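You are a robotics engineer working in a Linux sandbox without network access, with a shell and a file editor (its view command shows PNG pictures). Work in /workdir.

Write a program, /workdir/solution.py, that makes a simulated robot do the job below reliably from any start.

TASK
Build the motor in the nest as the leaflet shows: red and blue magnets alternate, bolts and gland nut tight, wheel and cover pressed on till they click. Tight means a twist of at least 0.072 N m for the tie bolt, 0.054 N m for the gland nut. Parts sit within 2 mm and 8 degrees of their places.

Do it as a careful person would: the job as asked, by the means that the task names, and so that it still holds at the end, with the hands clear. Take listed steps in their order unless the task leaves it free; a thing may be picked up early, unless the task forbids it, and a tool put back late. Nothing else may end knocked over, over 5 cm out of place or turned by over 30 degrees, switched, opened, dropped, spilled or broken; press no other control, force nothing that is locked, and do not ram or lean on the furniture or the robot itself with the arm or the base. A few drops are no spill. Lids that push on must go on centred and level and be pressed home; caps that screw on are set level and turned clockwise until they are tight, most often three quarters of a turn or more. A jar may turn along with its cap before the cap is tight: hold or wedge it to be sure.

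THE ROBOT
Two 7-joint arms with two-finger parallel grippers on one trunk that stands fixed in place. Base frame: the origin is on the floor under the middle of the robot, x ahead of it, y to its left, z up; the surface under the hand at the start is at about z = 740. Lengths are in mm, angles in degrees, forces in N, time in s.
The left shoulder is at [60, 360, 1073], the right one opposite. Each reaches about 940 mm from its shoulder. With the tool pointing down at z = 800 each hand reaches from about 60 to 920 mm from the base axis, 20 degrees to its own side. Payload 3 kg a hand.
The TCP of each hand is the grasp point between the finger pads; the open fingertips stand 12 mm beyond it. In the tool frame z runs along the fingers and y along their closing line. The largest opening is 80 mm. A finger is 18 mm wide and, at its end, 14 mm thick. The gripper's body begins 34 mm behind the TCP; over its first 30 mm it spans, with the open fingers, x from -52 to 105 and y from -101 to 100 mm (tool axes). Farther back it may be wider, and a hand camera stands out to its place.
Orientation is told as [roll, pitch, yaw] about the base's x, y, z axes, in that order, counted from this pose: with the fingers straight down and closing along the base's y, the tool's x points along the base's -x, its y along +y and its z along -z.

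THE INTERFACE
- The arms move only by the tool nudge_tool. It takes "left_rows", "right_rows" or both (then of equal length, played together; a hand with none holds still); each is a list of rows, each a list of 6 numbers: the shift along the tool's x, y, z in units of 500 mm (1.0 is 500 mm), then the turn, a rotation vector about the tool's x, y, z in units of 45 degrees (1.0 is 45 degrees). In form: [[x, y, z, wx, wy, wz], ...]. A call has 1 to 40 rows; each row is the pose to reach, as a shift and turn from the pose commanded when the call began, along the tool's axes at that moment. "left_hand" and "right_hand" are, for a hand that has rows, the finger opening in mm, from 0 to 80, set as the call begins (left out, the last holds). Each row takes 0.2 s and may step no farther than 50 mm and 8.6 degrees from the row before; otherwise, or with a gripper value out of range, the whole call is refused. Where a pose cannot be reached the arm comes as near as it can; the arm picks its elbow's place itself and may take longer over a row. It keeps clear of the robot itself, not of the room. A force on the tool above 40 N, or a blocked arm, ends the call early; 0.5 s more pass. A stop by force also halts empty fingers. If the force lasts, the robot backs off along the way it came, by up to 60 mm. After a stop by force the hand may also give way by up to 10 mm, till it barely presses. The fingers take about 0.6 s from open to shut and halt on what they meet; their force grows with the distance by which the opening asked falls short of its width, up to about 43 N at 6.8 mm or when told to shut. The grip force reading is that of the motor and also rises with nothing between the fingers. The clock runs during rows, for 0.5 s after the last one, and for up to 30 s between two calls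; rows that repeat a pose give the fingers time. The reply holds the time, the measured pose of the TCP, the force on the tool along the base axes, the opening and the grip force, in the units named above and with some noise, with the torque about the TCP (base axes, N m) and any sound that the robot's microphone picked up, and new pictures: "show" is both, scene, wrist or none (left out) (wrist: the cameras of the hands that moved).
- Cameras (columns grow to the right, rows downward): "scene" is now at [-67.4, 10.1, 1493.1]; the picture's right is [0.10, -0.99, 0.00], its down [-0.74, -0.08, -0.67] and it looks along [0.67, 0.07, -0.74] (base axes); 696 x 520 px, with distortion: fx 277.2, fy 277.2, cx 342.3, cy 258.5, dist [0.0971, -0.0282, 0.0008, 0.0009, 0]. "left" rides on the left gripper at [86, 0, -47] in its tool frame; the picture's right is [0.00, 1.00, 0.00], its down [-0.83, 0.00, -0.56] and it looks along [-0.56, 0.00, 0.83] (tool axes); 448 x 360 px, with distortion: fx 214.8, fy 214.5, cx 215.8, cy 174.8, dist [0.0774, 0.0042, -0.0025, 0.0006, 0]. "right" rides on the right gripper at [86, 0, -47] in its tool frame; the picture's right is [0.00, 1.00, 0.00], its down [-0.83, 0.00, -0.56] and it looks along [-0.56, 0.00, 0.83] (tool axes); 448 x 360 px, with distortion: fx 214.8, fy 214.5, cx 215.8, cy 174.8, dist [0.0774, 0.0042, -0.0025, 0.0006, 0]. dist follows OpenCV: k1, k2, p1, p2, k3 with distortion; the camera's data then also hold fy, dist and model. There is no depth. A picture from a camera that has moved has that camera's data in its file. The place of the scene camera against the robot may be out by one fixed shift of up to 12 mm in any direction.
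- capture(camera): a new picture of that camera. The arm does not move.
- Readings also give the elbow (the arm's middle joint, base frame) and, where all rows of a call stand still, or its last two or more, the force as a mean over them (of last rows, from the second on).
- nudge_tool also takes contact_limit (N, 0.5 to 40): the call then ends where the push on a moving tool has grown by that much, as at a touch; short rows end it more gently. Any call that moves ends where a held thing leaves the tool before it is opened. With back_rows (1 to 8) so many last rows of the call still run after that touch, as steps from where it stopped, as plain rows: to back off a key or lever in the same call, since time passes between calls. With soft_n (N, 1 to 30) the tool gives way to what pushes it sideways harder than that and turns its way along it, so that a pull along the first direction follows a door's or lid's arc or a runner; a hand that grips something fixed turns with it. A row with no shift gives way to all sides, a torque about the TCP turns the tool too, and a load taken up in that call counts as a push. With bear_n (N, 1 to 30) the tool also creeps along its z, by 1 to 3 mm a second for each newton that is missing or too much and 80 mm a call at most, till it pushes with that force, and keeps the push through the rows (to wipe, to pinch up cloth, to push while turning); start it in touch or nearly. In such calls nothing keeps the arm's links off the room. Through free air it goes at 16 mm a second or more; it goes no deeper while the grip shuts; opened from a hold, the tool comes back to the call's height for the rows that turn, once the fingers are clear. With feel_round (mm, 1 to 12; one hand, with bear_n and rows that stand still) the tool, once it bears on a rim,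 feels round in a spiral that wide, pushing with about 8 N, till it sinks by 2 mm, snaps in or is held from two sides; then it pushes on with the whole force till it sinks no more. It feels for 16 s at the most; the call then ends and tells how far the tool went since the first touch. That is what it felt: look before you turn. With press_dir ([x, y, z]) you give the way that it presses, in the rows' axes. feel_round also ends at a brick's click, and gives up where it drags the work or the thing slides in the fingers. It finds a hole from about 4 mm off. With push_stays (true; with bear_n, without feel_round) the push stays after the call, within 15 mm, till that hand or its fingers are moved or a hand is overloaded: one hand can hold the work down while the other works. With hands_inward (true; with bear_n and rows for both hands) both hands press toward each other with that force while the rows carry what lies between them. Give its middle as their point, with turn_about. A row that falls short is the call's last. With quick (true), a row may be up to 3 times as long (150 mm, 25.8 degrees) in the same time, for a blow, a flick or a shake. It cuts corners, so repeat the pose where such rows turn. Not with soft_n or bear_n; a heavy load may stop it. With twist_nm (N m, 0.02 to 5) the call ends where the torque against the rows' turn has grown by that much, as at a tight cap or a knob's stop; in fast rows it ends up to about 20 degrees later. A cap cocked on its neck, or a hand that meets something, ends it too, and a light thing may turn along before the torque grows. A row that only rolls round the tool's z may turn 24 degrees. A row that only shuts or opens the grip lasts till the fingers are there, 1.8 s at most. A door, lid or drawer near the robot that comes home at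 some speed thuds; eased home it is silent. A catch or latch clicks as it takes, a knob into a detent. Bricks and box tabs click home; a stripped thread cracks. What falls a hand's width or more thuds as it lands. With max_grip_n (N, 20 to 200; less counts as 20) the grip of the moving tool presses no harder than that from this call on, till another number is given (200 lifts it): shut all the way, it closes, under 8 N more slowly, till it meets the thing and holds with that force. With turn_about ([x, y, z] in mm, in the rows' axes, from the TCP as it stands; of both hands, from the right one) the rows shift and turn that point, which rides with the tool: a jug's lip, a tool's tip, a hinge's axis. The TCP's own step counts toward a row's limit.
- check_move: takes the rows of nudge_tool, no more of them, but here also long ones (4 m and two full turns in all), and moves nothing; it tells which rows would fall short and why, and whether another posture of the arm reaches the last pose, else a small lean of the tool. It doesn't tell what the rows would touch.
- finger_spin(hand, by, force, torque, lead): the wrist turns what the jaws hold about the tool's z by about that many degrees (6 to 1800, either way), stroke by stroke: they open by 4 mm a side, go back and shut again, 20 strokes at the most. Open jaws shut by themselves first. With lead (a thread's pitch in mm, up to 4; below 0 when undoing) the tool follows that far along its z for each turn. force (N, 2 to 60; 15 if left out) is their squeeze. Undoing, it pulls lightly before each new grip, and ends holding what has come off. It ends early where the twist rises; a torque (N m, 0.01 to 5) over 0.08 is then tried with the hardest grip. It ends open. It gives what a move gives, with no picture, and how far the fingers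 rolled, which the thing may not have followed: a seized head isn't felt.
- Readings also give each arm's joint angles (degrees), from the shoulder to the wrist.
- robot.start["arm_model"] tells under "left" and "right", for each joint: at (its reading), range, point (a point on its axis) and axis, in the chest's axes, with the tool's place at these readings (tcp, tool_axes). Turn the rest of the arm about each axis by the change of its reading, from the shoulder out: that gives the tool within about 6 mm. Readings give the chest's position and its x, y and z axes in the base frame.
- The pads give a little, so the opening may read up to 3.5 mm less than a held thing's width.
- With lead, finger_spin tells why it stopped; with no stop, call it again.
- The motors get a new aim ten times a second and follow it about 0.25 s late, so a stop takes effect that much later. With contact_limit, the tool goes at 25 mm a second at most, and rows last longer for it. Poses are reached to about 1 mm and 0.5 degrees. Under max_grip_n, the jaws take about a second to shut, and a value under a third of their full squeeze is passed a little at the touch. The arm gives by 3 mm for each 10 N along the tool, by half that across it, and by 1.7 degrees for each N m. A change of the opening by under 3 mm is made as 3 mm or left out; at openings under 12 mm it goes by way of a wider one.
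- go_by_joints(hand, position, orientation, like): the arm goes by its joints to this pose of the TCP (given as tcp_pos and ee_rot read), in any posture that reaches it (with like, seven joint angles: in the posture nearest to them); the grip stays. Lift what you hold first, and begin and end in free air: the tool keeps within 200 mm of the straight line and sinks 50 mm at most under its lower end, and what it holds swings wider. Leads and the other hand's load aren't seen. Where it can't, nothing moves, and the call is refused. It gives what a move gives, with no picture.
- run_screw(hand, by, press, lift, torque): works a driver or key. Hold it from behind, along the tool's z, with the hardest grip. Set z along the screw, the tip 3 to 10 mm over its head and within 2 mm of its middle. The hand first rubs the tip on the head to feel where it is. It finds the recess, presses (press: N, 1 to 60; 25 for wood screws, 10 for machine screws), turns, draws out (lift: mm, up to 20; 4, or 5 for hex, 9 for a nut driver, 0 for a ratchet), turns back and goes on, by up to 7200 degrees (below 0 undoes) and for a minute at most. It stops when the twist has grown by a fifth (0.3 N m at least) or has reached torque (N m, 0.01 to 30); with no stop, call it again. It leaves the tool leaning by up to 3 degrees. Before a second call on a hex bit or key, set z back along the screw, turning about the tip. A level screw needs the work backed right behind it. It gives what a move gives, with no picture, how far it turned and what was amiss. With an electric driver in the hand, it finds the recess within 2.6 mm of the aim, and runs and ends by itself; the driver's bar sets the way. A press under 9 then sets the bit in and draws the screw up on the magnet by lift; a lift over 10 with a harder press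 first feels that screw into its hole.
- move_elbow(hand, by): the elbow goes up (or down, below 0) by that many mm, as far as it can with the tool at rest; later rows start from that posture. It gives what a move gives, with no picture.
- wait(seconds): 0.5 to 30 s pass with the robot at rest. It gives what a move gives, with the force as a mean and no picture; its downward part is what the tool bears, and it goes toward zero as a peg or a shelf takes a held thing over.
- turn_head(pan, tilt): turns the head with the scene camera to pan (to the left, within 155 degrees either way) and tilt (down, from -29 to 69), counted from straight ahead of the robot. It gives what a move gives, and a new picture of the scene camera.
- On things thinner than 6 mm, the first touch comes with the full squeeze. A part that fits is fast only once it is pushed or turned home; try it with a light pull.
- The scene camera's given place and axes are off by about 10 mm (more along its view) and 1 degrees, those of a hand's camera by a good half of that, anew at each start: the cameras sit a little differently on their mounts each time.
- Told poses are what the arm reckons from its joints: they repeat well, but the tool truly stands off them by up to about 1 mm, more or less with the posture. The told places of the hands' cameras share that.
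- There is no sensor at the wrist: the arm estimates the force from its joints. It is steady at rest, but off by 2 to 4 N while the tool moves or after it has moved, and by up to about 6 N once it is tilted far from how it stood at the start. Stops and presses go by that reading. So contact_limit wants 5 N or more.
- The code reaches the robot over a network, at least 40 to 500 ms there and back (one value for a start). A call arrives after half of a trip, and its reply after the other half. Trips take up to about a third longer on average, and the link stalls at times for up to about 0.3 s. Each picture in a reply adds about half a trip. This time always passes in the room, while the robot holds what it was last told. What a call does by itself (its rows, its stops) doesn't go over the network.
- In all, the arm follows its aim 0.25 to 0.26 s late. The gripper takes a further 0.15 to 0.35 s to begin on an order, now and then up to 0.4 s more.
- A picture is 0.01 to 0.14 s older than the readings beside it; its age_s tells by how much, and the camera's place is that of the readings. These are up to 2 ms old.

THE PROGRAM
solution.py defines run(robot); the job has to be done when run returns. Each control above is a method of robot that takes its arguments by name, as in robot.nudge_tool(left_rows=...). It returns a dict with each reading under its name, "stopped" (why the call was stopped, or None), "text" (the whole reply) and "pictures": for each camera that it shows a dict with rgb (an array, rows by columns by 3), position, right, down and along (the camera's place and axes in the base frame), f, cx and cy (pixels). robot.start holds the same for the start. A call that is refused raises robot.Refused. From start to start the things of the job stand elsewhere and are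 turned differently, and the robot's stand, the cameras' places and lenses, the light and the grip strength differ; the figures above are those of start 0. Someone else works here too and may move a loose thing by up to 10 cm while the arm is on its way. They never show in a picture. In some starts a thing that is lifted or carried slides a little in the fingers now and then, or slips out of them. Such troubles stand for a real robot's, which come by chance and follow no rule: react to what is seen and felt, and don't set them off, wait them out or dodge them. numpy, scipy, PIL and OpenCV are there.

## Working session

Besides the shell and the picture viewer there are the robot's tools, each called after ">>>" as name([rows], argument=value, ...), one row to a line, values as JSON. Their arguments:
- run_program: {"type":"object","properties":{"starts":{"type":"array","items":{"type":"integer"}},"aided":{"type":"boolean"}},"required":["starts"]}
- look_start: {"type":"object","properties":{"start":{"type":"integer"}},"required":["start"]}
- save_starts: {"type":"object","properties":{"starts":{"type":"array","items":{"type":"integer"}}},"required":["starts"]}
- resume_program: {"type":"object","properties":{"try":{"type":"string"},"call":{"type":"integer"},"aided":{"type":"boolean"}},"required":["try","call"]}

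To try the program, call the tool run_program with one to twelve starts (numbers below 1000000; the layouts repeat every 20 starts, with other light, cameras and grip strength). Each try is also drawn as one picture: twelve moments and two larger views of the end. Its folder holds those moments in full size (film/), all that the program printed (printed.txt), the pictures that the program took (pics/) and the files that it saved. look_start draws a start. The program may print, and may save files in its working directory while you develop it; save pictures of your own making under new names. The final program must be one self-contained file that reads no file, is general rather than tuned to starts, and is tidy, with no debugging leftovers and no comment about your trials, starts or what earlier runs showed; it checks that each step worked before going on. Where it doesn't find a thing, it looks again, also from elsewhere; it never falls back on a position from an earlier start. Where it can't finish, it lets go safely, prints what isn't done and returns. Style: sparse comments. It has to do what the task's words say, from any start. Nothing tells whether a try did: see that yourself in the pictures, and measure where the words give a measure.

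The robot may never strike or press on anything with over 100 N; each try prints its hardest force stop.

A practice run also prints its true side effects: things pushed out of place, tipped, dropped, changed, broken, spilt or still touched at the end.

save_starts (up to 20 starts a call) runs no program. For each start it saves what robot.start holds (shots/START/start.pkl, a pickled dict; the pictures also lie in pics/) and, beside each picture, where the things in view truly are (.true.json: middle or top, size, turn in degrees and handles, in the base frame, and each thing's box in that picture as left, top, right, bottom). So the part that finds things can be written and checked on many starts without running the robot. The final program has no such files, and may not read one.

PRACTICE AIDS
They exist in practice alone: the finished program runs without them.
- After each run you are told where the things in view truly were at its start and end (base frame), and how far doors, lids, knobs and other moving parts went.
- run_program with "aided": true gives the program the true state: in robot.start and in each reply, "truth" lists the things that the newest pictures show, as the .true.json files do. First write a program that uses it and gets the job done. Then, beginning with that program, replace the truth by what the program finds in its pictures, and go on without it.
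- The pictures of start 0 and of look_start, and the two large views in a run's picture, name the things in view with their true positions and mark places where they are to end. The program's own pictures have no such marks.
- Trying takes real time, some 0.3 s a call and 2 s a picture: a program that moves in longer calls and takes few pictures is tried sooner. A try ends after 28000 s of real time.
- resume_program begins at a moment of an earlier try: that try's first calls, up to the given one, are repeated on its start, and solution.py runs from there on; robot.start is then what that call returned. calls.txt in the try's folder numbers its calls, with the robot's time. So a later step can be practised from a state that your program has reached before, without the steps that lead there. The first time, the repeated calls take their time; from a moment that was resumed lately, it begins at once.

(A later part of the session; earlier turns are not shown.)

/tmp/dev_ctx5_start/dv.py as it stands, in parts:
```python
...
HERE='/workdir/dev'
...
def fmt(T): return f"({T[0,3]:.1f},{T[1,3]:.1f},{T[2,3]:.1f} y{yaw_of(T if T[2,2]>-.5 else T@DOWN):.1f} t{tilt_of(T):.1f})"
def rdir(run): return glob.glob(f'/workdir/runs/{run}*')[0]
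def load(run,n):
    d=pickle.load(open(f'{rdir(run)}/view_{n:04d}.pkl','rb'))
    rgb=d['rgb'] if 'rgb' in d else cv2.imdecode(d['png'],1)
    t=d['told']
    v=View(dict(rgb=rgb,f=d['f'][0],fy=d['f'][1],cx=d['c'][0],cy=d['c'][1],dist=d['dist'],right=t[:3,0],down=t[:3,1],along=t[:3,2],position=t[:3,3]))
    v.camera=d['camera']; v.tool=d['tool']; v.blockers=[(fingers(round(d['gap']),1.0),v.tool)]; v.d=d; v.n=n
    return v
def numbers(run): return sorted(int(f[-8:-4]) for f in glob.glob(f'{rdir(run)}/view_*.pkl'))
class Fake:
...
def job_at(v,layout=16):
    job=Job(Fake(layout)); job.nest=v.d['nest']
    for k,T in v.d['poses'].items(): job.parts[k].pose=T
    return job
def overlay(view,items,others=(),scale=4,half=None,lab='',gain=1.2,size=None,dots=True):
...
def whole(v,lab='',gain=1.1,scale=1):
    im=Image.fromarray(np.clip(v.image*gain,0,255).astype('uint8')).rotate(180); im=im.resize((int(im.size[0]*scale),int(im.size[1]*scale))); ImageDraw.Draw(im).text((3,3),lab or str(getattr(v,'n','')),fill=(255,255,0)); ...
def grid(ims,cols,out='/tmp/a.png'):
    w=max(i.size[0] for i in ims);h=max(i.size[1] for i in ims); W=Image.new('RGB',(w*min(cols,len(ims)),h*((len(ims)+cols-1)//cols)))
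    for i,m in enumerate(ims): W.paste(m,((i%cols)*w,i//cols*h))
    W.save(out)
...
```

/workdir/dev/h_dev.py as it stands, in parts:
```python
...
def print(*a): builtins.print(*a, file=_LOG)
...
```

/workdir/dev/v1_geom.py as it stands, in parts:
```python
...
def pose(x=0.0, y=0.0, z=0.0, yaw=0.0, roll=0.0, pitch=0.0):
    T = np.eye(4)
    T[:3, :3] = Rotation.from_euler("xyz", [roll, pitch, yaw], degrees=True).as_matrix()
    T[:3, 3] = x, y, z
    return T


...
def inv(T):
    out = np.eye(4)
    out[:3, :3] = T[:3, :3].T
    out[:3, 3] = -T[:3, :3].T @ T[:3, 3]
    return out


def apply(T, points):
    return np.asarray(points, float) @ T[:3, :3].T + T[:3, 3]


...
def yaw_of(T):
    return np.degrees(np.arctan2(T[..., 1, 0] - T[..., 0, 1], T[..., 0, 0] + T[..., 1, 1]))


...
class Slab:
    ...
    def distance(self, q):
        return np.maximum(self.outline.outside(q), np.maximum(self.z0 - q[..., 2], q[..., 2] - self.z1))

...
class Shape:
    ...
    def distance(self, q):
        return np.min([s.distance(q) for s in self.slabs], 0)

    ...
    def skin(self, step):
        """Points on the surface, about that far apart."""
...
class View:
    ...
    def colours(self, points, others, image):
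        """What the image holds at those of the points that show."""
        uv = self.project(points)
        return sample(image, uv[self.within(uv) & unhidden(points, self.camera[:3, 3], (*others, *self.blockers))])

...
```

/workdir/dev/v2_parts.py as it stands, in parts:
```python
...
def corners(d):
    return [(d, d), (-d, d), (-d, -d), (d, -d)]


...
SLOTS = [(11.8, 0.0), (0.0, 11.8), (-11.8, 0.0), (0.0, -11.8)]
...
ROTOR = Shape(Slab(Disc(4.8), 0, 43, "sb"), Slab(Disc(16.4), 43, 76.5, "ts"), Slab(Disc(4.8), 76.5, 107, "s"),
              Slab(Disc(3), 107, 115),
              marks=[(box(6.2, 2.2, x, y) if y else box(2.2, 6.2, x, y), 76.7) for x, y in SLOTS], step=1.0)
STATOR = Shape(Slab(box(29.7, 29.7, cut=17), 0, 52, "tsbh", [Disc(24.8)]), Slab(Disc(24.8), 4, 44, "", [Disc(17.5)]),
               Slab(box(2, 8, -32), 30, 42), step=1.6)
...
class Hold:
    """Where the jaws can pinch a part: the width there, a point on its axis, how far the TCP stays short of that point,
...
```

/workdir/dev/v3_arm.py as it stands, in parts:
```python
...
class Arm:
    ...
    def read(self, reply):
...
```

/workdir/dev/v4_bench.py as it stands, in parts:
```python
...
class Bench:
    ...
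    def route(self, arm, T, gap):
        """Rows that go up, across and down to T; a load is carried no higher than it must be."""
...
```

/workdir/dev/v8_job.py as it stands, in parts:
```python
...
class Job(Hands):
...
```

```bash
cd /workdir/runs; grep -h -A14 "== fit magnet 1" 027_start220/log.txt | cut -c1-170; for s in 36 221 222 223 224 226 230 231; do echo "-- $s"; grep -E "redness|^the|inspect|pressed" 027_start$s/log.txt | tail -n +2 | uniq | sed -E 's/\[[^]]*\]//; s/TRUE.*//; s/\(.*\)//' | tr -s ' ' | tr '\n' ';' | cut -c1-620; echo; done; echo; grep -h -A40 "== fit rotor" 027_start225/log.txt | cut -c1-170
```

```text
== fit magnet 1 t=321
   confirm v101 True 0.77 [ 0.19  0.06 -0.03  0.04  0.01  0.08] (-49.8,-115.9,4.0 y0.1 t0.0) TRUE[-50, -116, 19] z4..33 y-90 t0
   redness 1.06
   confirm v102 True 0.81 [ 0.85 -0.09  0.05 -0.02  0.04  0.61] (-49.0,-116.0,4.0 y3.7 t0.1) TRUE[-50, -116, 19] z4..33 y-90 t0
   confirm v103 True 0.69 [ 0.05 -1.36  0.15  0.07 -0.08 -0.91] (-49.9,-116.4,4.2 y2.8 t0.1) TRUE[-50, -116, 19] z4..33 y-90 t0
   confirm v103 True 0.73 [ 0.05 -0.04  0.29  0.09 -0.08  0.56] (-49.9,-116.0,4.3 y4.3 t0.1) TRUE[-50, -116, 19] z4..33 y-90 t0
   gripped left (0.0,0.7,26.7 y-90.0 t179.9) lean 0 cost 3 gap 11.3 j [ 14.  40.  18. 112. -23.  32. -38.]
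   in hand v107 0.74 [-0.    0.15  0.06 -0.35 -0.11  0.02] load (-0.3,11.7,92.7 y0.0 t0.3) TRUE[0, 12, 107] z92..122 y-94 t1
   lowered to -0.4 (-0.8,11.2,74.4 y0.5 t0.3) force [-0.8  0.7  1.5]
   inspect v112 False 0.0 [0. 0. 0. 0. 0. 0.] | rival 0.73 (-3.4,14.4,60.0 y-0.9 t6.2) TRUE[-1, 11, 74] z59..88 y-91 t0 | base (-0.7,-0.3,12.6 y-0.5 t0.4)
the magnet 1 does not sit in its place
   confirm v113 True 0.69 [ 0.01  0.05 -0.    0.01 -0.01  0.11] (-3.4,14.4,60.0 y-0.8 t6.2) TRUE[-1, 11, 74] z59..88 y-91 t0
   redness 0.91
no hand can get at the magnet 1
   confirm v114 True 0.76 [-0.02 -0.02 -0.01  0.01 -0.01 -0.13] (-3.4,14.4,60.0 y-0.9 t6.2) TRUE[-1, 11, 74] z59..88 y-91 t0
-- 36
 pressed -0.0; inspect v92 True 0.75 | rival 0.63 ; inspect v103 True 0.7 | rival 0.7 ; redness 1.01; redness 0.47; inspect v117 True 0.89 | rival 0.81 ; redness 1.06; redness 0.84; inspect v130 True 0.86 | rival 0.88 ; redness -0.99; inspect v143 False 0.0 | rival 0.9 ;the magnet 3 does not sit in its place; redness 0.18;there is no slot left for the magnet 3; redness 0.23;there is no slot left for the magnet 3; redness 0.24;there is no slot left for the magnet 3; redness 0.23;there is no slot left for the magnet 3; redness 0.23;there is no slot left for the magnet 3; redness 0.22;there is no slot left for the m

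-- 221
 pressed 0.8; inspect v88 True 0.78 | rival 0.78 ; inspect v99 True 0.73 | rival 0.73 ; redness 1.06; inspect v112 False 0.0 | rival 0.9 ;the magnet 1 does not sit in its place; redness 0.89; redness 0.87; redness 0.85; redness 0.84; redness 0.85; redness 0.88;

-- 222
 pressed -1.8; inspect v101 True 0.62 | rival 0.65 ; inspect v112 True 0.68 | rival 0.68 ; redness 1.02; inspect v127 False 0.0 | rival 0.79 ;the magnet 1 does not sit in its place; redness 0.72; redness 0.73; redness 0.71; redness 0.76; redness 0.74; redness 0.72;

-- 223
 pressed 0.0; inspect v88 True 0.9 | rival 0.91 ; inspect v99 True 0.76 | rival 0.76 ; redness 1.05; redness 0.54; inspect v113 True 0.91 | rival 0.68 ; redness 1.05; inspect v125 False 0.0 | rival 0.76 ;the magnet 2 does not sit in its place; redness 0.94; redness 0.96; redness 0.97; redness 0.96;

-- 224
 pressed 1.2; inspect v91 True 0.84 | rival 0.82 ; inspect v102 True 0.78 | rival 0.78 ; redness 1.07; inspect v117 False 0.0 | rival 0.9 ;the magnet 1 does not sit in its place; redness 0.85; redness 0.83; redness 0.85; redness 0.86; redness 0.84;

-- 226
 pressed 0.3; inspect v88 True 0.83 | rival 0.79 ; inspect v99 True 0.73 | rival 0.74 ; redness 0.99; inspect v114 False 0.0 | rival 0.8 ;the magnet 1 does not sit in its place; redness 0.69; redness 0.72; redness 0.69; redness 0.73;

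-- 230
 pressed 0.3; inspect v87 True 0.75 | rival 0.74 ; inspect v98 True 0.65 | rival 0.65 ; redness 0.98; redness 0.71; inspect v110 True 0.9 | rival 0.87 ; redness 1.09; redness 0.63; inspect v127 True 0.83 | rival 0.86 ; redness -0.85; inspect v143 False 0.0 | rival 0.66 ;the magnet 3 does not sit in its place; redness -0.85;the magnet 3 is not where it was; redness -0.55; redness -0.48; redness -0.45;the magnet 3 does not show its colour; redness -0.81; redness -0.83;

-- 231
 pressed 0.6; inspect v86 True 0.77 | rival 0.77 ; inspect v97 True 0.73 | rival 0.73 ; redness 1.09; redness 0.78; inspect v109 True 0.86 | rival 0.83 ; redness 1.1; inspect v121 False 0.0 | rival 0.74 ;the magnet 2 does not sit in its place; redness 0.95; redness 0.96; redness 0.93; redness 0.95; redness 0.96;


== fit rotor t=310
   confirm v97 True 0.81 [-0.02 -0.46 -0.22  0.2   0.18  0.15] (21.0,394.8,0.0 y4.8 t0.4) TRUE[22, 394, 57] z0..115 y-175 t0
   confirm v98 True 0.81 [ 0.61  0.19 -0.17 -0.2   0.02 -0.03] (21.6,394.7,-0.2 y4.7 t0.4) TRUE[22, 394, 57] z0..115 y-175 t0
   confirm v98 True 0.77 [ 0.16  0.31  0.41  0.02 -0.    0.  ] (21.2,395.1,0.4 y4.8 t0.5) TRUE[22, 394, 57] z0..115 y-175 t0
   gripped left (0.5,-0.3,94.0 y-30.0 t179.9) lean 1 cost 3 gap 9.3 j [ -6.  33.   4. 108.  -4.  39. -26.]
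   in hand v102 0.1 [ 0.   -0.02  0.01 -0.25  0.06 -0.  ] load (-1.3,-0.5,55.5 y0.0 t0.1) TRUE[-26, 14, 90] z30..150 y165 t28
   [104 ] row 2 (left): touch
   [105 ] row 1 (left): touch
   [106 ] row 1 (left): touch
   lowered to 16.8 (1.0,-0.6,28.8 y0.1 t0.1) force [-1.3 -0.5 -0.1]
   [107 ] the left tool went since the first touch: [0.5, -2.5, -10.4] | row 4 (left): it sank and bears again, or is held from two sides
   in hand v108 0.13 [-0.04 -0.02 -0.5  -0.1  -0.12  0.  ] load (1.2,-1.5,56.3 y-0.5 t0.8) TRUE[-24, 11, 91] z31..151 y165 t29
   [110 ] row 2 (left): touch
   [111 ] row 1 (left): touch
   [112 ] row 1 (left): touch
   lowered to 18.1 (0.0,0.2,30.1 y0.0 t0.4) force [-1.3 -0.7  0.5]
   [113 ] the left tool went since the first touch: [-6.6, -0.3, -49.5]
   inspect v116 False 0.26 [ 0.3  -0.2   0.48 -0.21  0.17  0.89] | rival 0.3 (12.3,-7.7,14.8 y0.9 t13.2)  | base None
the rotor does not sit in its place
   confirm v121 False 0.34 [-0.3  -0.26  0.05  0.05 -0.11 -0.5 ] (-1.2,0.8,12.0 y-0.5 t0.1) 
   recognise v125 1783 0.14 (-159.8,-59.5,6.1 y59.1 t54.6) 
   recognise v130 1 0.17 (-153.4,-30.6,5.3 y30.1 t56.8) 
   recognise v152 566 0.46 (-164.8,-149.2,15.6 y130.3 t89.3) TRUE[-206, -102, 17] z-6..39 y40 t90
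   recognise v156 20 0.24 (-53.7,-57.9,16.4 y90.1 t90.0) 
   recognise v162 8 0.16 (-42.5,-28.9,68.2 y29.5 t122.9) 
   recognise v166 1 0.26 (-106.4,-15.6,61.0 y-0.6 t89.9) 
   FOUND rotor (-164.8,-149.2,15.6 y130.3 t89.3) TRUE[-206, -102, 17] z-6..39 y40 t90
   confirm v170 True 0.43 [-0.13 -0.14 -0.12 -0.06 -0.05  0.16] (-164.8,-149.2,15.6 y136.4 t89.4) TRUE[-206, -102, 17] z-6..39 y40 t90
   confirm v171 True 0.44 [ 0.13  0.28 -0.11  0.    0.    0.53] (-164.3,-148.6,15.4 y137.0 t89.4) TRUE[-206, -102, 17] z-6..39 y40 t90
   confirm v171 True 0.44 [ 0.1   0.26 -0.26  0.19  0.17  0.26] (-164.5,-148.8,15.0 y136.7 t89.1) TRUE[-206, -102, 17] z-6..39 y40 t90
   gripped right (0.6,0.0,94.4 y-0.0 t89.9) lean 6 cost 4 gap 9.1 j [ 22.  28.  12. 135. -14.  24. -85.]
the rotor cannot be handed over
the rotor cannot be handed over
the rotor cannot be handed over
the rotor cannot be handed over
the rotor cannot be handed over
the rotor cannot be handed over
the rotor cannot be handed over
## state 174 t=596 FAILED
== withdraw  t=596
there is no room to set the rotor down
```

```bash
cd /workdir/dev; cat >> dv.py <<'EOF'
def state_job(run,n):
    d=pickle.load(open(f'{rdir(run)}/state_{n}.pkl','rb')); job=Job(Fake(int(run.split('start')[1])%20))
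    for k, v in d['parts'].items(): job.parts[k].__dict__.update(v)
    job.__dict__.update(d['job'])
    for a, s in zip(job.arms, d['arms']):
        a.__dict__.update(s)
        if a.part: a.part = job.parts[a.part]
        if isinstance(a.hold, dict): a.hold = next(h for h in (a.part.holds if a.part else [Hold(1,1)]) if not a.part or h.__dict__==a.hold or h is a.part.holds[-1])
    return job
EOF
grep -E "found|## state" ../runs/027_start225/log.txt | cut -c1-120; cat > /tmp/t.py <<'EOF'
exec(open('/workdir/dev/dv.py').read())
run='027_start225'
v=load(run,102); v0=load(run,98); job=job_at(v0,5); arm=job.arms[0]; part=job.parts['rotor']
arm.aim=arm.told=part.pose@v.d['grasp']; arm.part=part; arm.grasp=v.d['grasp']; part.pose=None
job.leaflet=job.nest@pickle.load(open(HERE+'/leaflets.pkl','rb'))[5]
for T in job.route(arm,v.tool,9)[:12]:
    L=T@inv(arm.grasp); st=job.parts['stator']
    print(fmt(L), STATOR.distance(apply(inv(st.pose)@L,ROTOR.skin(3))).min().round(1))
print(fmt(st.pose))
grid([whole(load(run,n),scale=1) for n in (97,98,102,108)],4)
EOF
python3 /tmp/t.py; sed -n 97,103p ../runs/027_start225/calls.txt; ls ../runs/027_start225/film
```

```text
   found flange (122.7,24.8,0.2 y-1.5 t0.3) [array([123.,  24.,   7.])]
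   found rotor (21.2,395.0,0.2 y4.6 t0.2) [array([ 22., 394.,  57.])]
   found stator (-32.6,307.3,-0.1 y-96.2 t0.2) [array([-32., 309.,  26.])]
   found shield (201.3,301.5,0.3 y47.9 t0.1) [array([201., 301.,  12.])]
   found wheel (42.3,-464.2,0.1 y-0.1 t0.0) [array([  43., -465.,    5.])]
   found cover (-105.6,-421.6,0.2 y-0.1 t0.1) [array([-105., -423.,   16.])]
   found gland nut (25.2,-116.6,-0.0 y-0.1 t0.1) [array([  25., -118.,    8.])]
## state 59 t=215 ok
## state 80 t=272 ok
## state 96 t=310 ok
## state 174 t=596 FAILED
## state 174 t=596 FAILED
(690.3,396.0,752.5 y4.9 t0.4) 42.3
(690.3,396.0,765.0 y4.9 t0.4) 42.4
(690.3,396.0,765.0 y4.9 t0.4) 42.4
(688.6,366.3,765.0 y4.5 t0.4) 26.1
(687.0,336.7,765.0 y4.2 t0.4) 16.2
(685.3,307.0,765.0 y3.8 t0.3) 13.9
(683.7,277.3,765.0 y3.5 t0.3) 16.3
(682.1,247.7,765.0 y3.1 t0.3) 29.3
(680.4,218.0,765.0 y2.8 t0.2) 51.3
(678.8,188.3,765.0 y2.4 t0.2) 73.5
(677.1,158.7,765.0 y2.1 t0.2) 98.7
(675.5,129.0,765.0 y1.7 t0.2) 127.8
(636.8,308.5,739.9 y-96.1 t0.2)
97 314.4 s nudge_tool
98 319.8 s nudge_tool
99 321.4 s nudge_tool
100 324.1 s nudge_tool
101 326.1 s nudge_tool
102 331.6 s nudge_tool
103 332.9 s nudge_tool
00_0s.png
01_21s.png
02_48s.png
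03_84s.png
04_115s.png
05_146s.png
06_186s.png
07_240s.png
08_297s.png
09_389s.png
10_486s.png
11_596s.png
```

View /tmp/a.png

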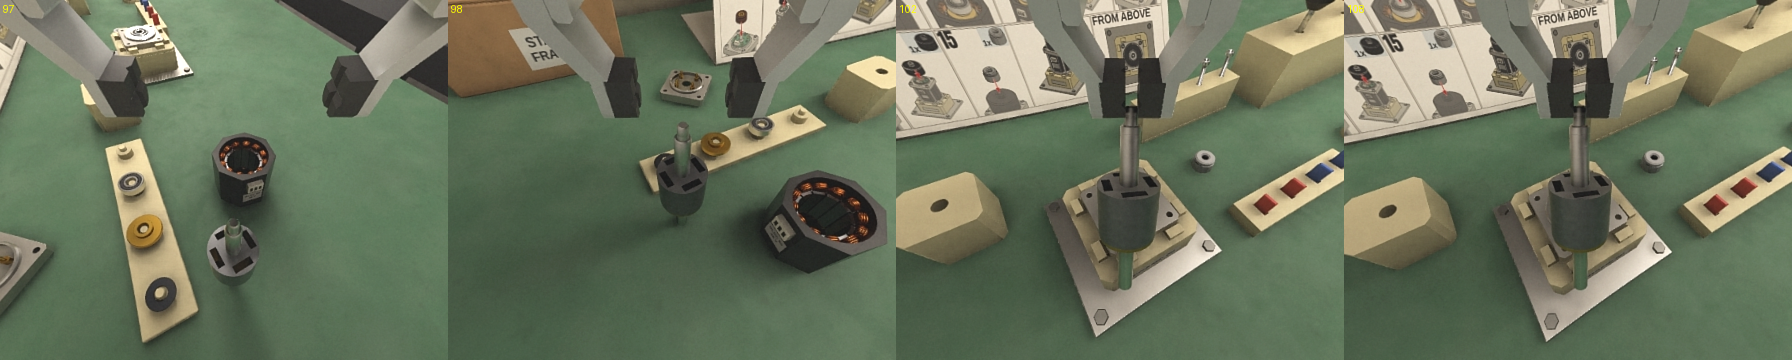

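```bash
cd /workdir/runs; grep -h -B3 -A3 "hardest" 027_start224/log.txt 027_start231/log.txt | cut -c1-200; for s in 36 220 221 222 223 224 225 226 230 231; do echo -n "$s: "; awk '/^== /{n=$3} /in hand/{printf "%s %s; ", n, $4} /went since/{printf "FEEL "}' 027_start$s/log.txt; echo; done; cd ../dev; cat > /tmp/t.py <<'EOF'
exec(open('/workdir/dev/dv.py').read())
run='027_start225'
print([n for n in numbers(run) if n>150])
v=load(run,170); T=v.d['poses']['rotor']
vs=[load(run,n) for n in (152,153,154,170,171) if n in numbers(run)]
grid([overlay(v,[(ROTOR,T)],size=450,gain=1.4,lab=str(v.n)) for v in vs],4)
EOF
python3 /tmp/t.py
```

```text
36: flange 0.68; front 0.67; rotor 0.8; magnet 0.71; magnet 0.68; FEEL magnet 0.69; FEEL 
220: flange 0.62; front 0.67; rotor 0.64; magnet 0.74; 
221: flange 0.66; front 0.66; rotor 0.75; magnet 0.8; FEEL 
222: flange 0.59; front 0.58; rotor 0.6; magnet 0.45; FEEL 
223: flange 0.59; front 0.67; rotor 0.78; magnet 0.55; magnet 0.6; 
224: flange 0.68; front 0.63; rotor 0.71; magnet 0.64; FEEL 
225: flange 0.68; front 0.63; rotor 0.1; FEEL rotor 0.13; FEEL 
226: flange 0.66; front 0.69; rotor 0.66; magnet 0.66; FEEL 
230: flange 0.6; front 0.52; rotor 0.64; magnet 0.72; magnet 0.4; magnet 0.45; 
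231: flange 0.67; front 0.56; rotor 0.7; magnet 0.81; magnet 0.51; 
[152, 153, 154, 156, 157, 159, 162, 163, 164, 166, 167, 168, 170, 171]
```

View /tmp/a.png

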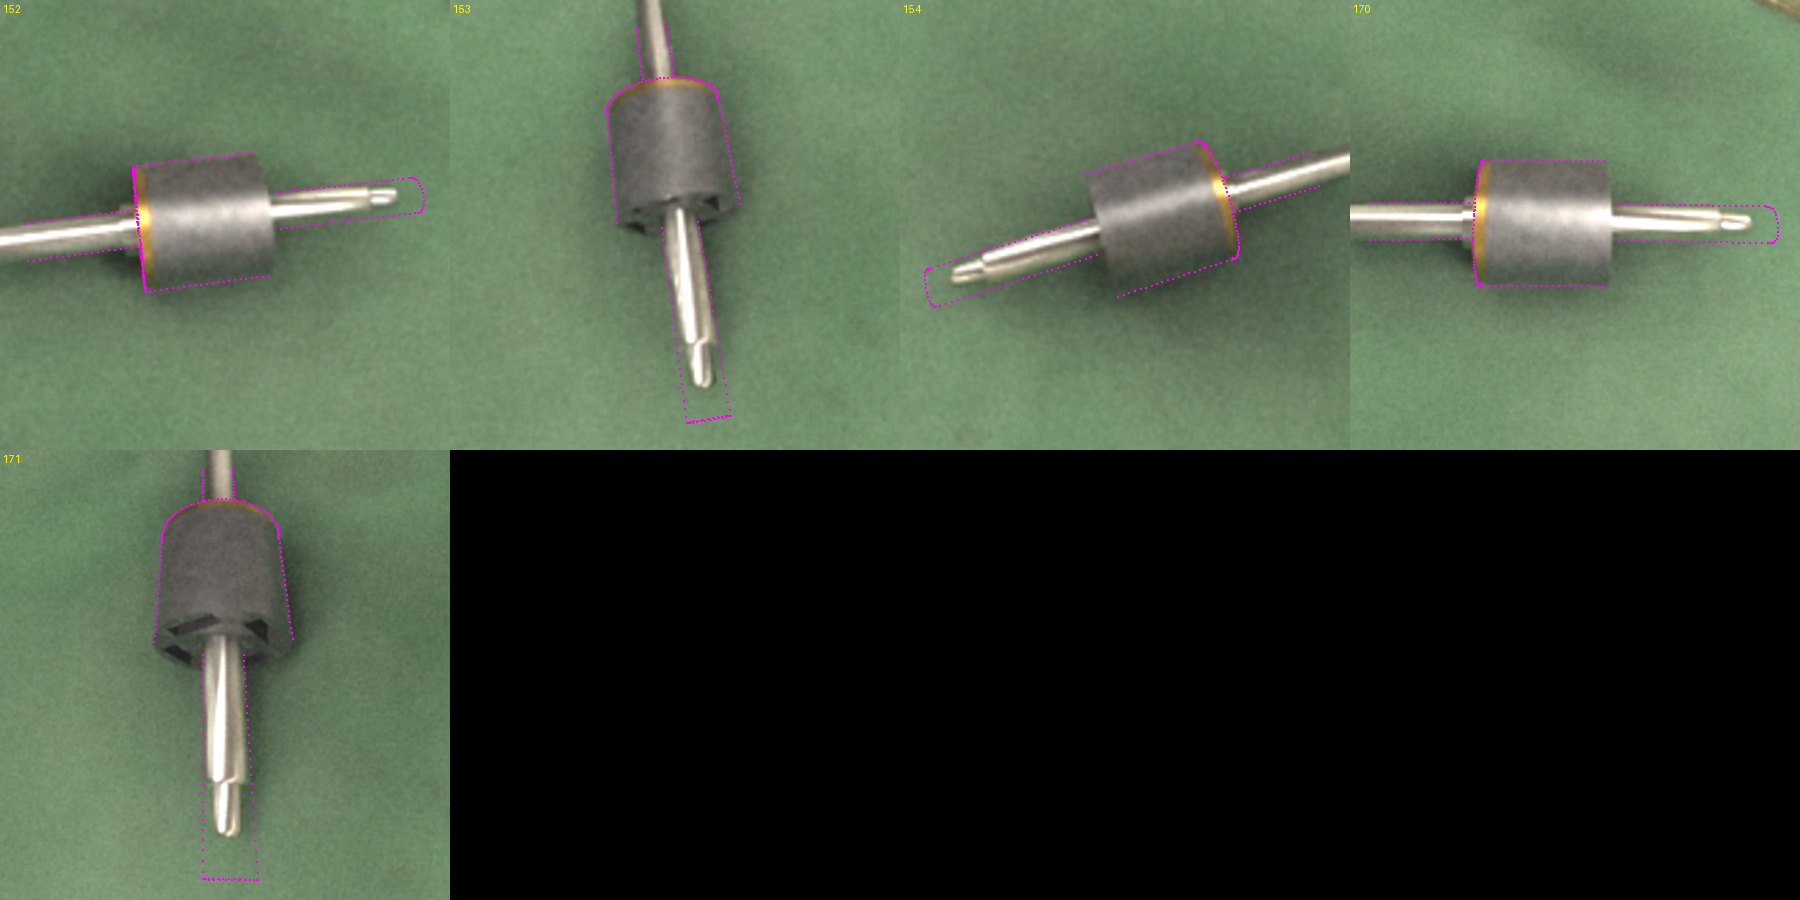

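```bash
cd /workdir/dev; grep -h -E "stopped|force on" ../runs/027_start224/log.txt ../runs/027_start231/log.txt | cut -c1-200 | head -5; grep -h -B4 -A2 "N on\|40 N\|above" ../runs/027_start224/log.txt ../runs/027_start231/log.txt | cut -c1-160 | head -20; cat > /tmp/t.py <<'EOF'
exec(open('/workdir/dev/dv.py').read())
import re
for run in sorted(os.path.basename(d) for d in glob.glob('/workdir/runs/027_*')):
    step=None; ns=numbers(run); o=[]
    for l in open(rdir(run)+'/log.txt'):
        if l.startswith('== '): step=l.split()[2:4]
        m=re.search(r'inspect v(\d+)',l)
        if m and step[0]=='magnet':
            n=int(m[1]); vs=[load(run,k) for k in ns if k<=n][-2:] if 0 else [load(run,k) for k in [k for k in ns if k<=n][-2:]]
            R=vs[0].d['poses']['rotor']; R=R@pose(yaw=-90*round(yaw_of(inv(vs[0].d['nest'])@R)/90)); others=[(ROTOR,R)]
            def tint(P):
                t=np.vstack([v.colours(apply(R,P),others,v.tint) for v in vs]); return np.median(t@(1,-1)) if len(t) else np.nan
            ref=tint(np.array([(x,y,77.5) for x,y in corners(9)+corners(10)+corners(8)]))
            o.append(f'ref {ref:.2f}: '+' '.join(f'{tint(apply(pose(*SLOTS[s],77,90*(s+1)),[(x,0,0) for x in (-3,-1.5,0,1.5,3)]))-ref:.2f}' for s in (1,3,0,2)))
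    print(run[-3:],' | '.join(o))
EOF
python3 /tmp/t.py
```

```text
   [84 ] row 1 (left): the force on the tool passed its limit at 40 N (the readings are from after the stop)
   [82 ] row 3 (left): the force on the tool passed its limit at 40 N (the readings are from after the stop)
   confirm v77 True 0.79 [ 0.   -0.08 -0.36 -0.02 -0.39  0.01] (80.1,210.7,16.5 y0.0 t0.4) TRUE[80, 211, 21] z17..25 y-90 t0
   gripped left (-0.1,0.0,14.3 y-15.0 t179.9) lean 0 cost 3 gap 24.6 j [18. 64. -5. 63.  6. 53. -3.]
   in hand v81 0.63 [-0.03  0.04  0.09  0.15  0.65 -0.  ] load (-0.4,0.3,54.4 y-15.0 t0.9) TRUE[0, 0, 59] z55..63 y-105 t1
   lowered to 1.0 (-0.2,-0.5,50.0 y-15.0 t0.2) force [0.6 0.7 2.6]
   [84 ] row 1 (left): the force on the tool passed its limit at 40 N (the readings are from after the stop)
   pressed 1.2
   inspect v91 True 0.84 [-0.66 -0.18  0.1  -0.29 -0.17 -0.  ] | rival 0.82 (-0.8,-0.2,44.2 y-15.0 t1.0) TRUE[0, 0, 48] z44..52 y-105 t0 | base None
--
   confirm v72 True 0.72 [ 0.19  0.62 -0.66  0.03 -0.15  0.  ] (80.6,210.7,16.3 y0.0 t0.2) TRUE[80, 211, 21] z17..25 y-90 t0
   gripped left (0.0,0.0,14.4 y30.0 t179.9) lean 0 cost 6 gap 25.0 j [ 16.  51. -18.  91.  22.  42.  17.]
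   in hand v76 0.56 [-0.03  0.19 -0.28 -0.36 -0.14 -0.  ] load (0.0,0.2,55.1 y-44.9 t0.3) TRUE[0, 0, 60] z55..65 y-135 t2
   lowered to 0.3 (-0.0,0.4,49.8 y-44.9 t0.2) force [ 2.  -1.3 -0.2]
   [82 ] row 3 (left): the force on the tool passed its limit at 40 N (the readings are from after the stop)
   pressed 0.6
   inspect v86 True 0.77 [ 0.49  0.2  -0.62 -0.09  0.3   0.  ] | rival 0.77 (0.4,-0.1,43.2 y-45.0 t1.6) TRUE[0, 0, 48] z44..52 y-135 t0 | base None
220 ref 0.07: 0.71 -0.04 -0.04 -0.00
221 ref 0.05: 0.69 0.01 -0.01 0.04
222 ref -0.04: 0.89 0.07 0.16 0.07
223 ref -0.00: 0.93 0.06 0.13 0.06 | ref 0.00: 0.91 0.93 0.02 0.01
224 ref 0.05: 0.68 0.03 0.04 0.05
225 
226 ref -0.07: 0.89 0.02 0.02 0.02
230 ref -0.02: 0.76 -0.03 0.07 0.02 | ref -0.02: 0.86 0.97 0.18 -0.01 | ref -0.02: 0.82 0.96 -0.37 0.06
231 ref 0.02: 0.78 -0.04 0.02 0.01 | ref 0.03: 0.89 1.02 0.02 0.07
t36 ref -0.06: 0.93 0.03 0.09 0.01 | ref -0.05: 0.92 0.93 -0.03 0.01 | ref -0.05: 0.76 0.91 -0.77 -0.02
```

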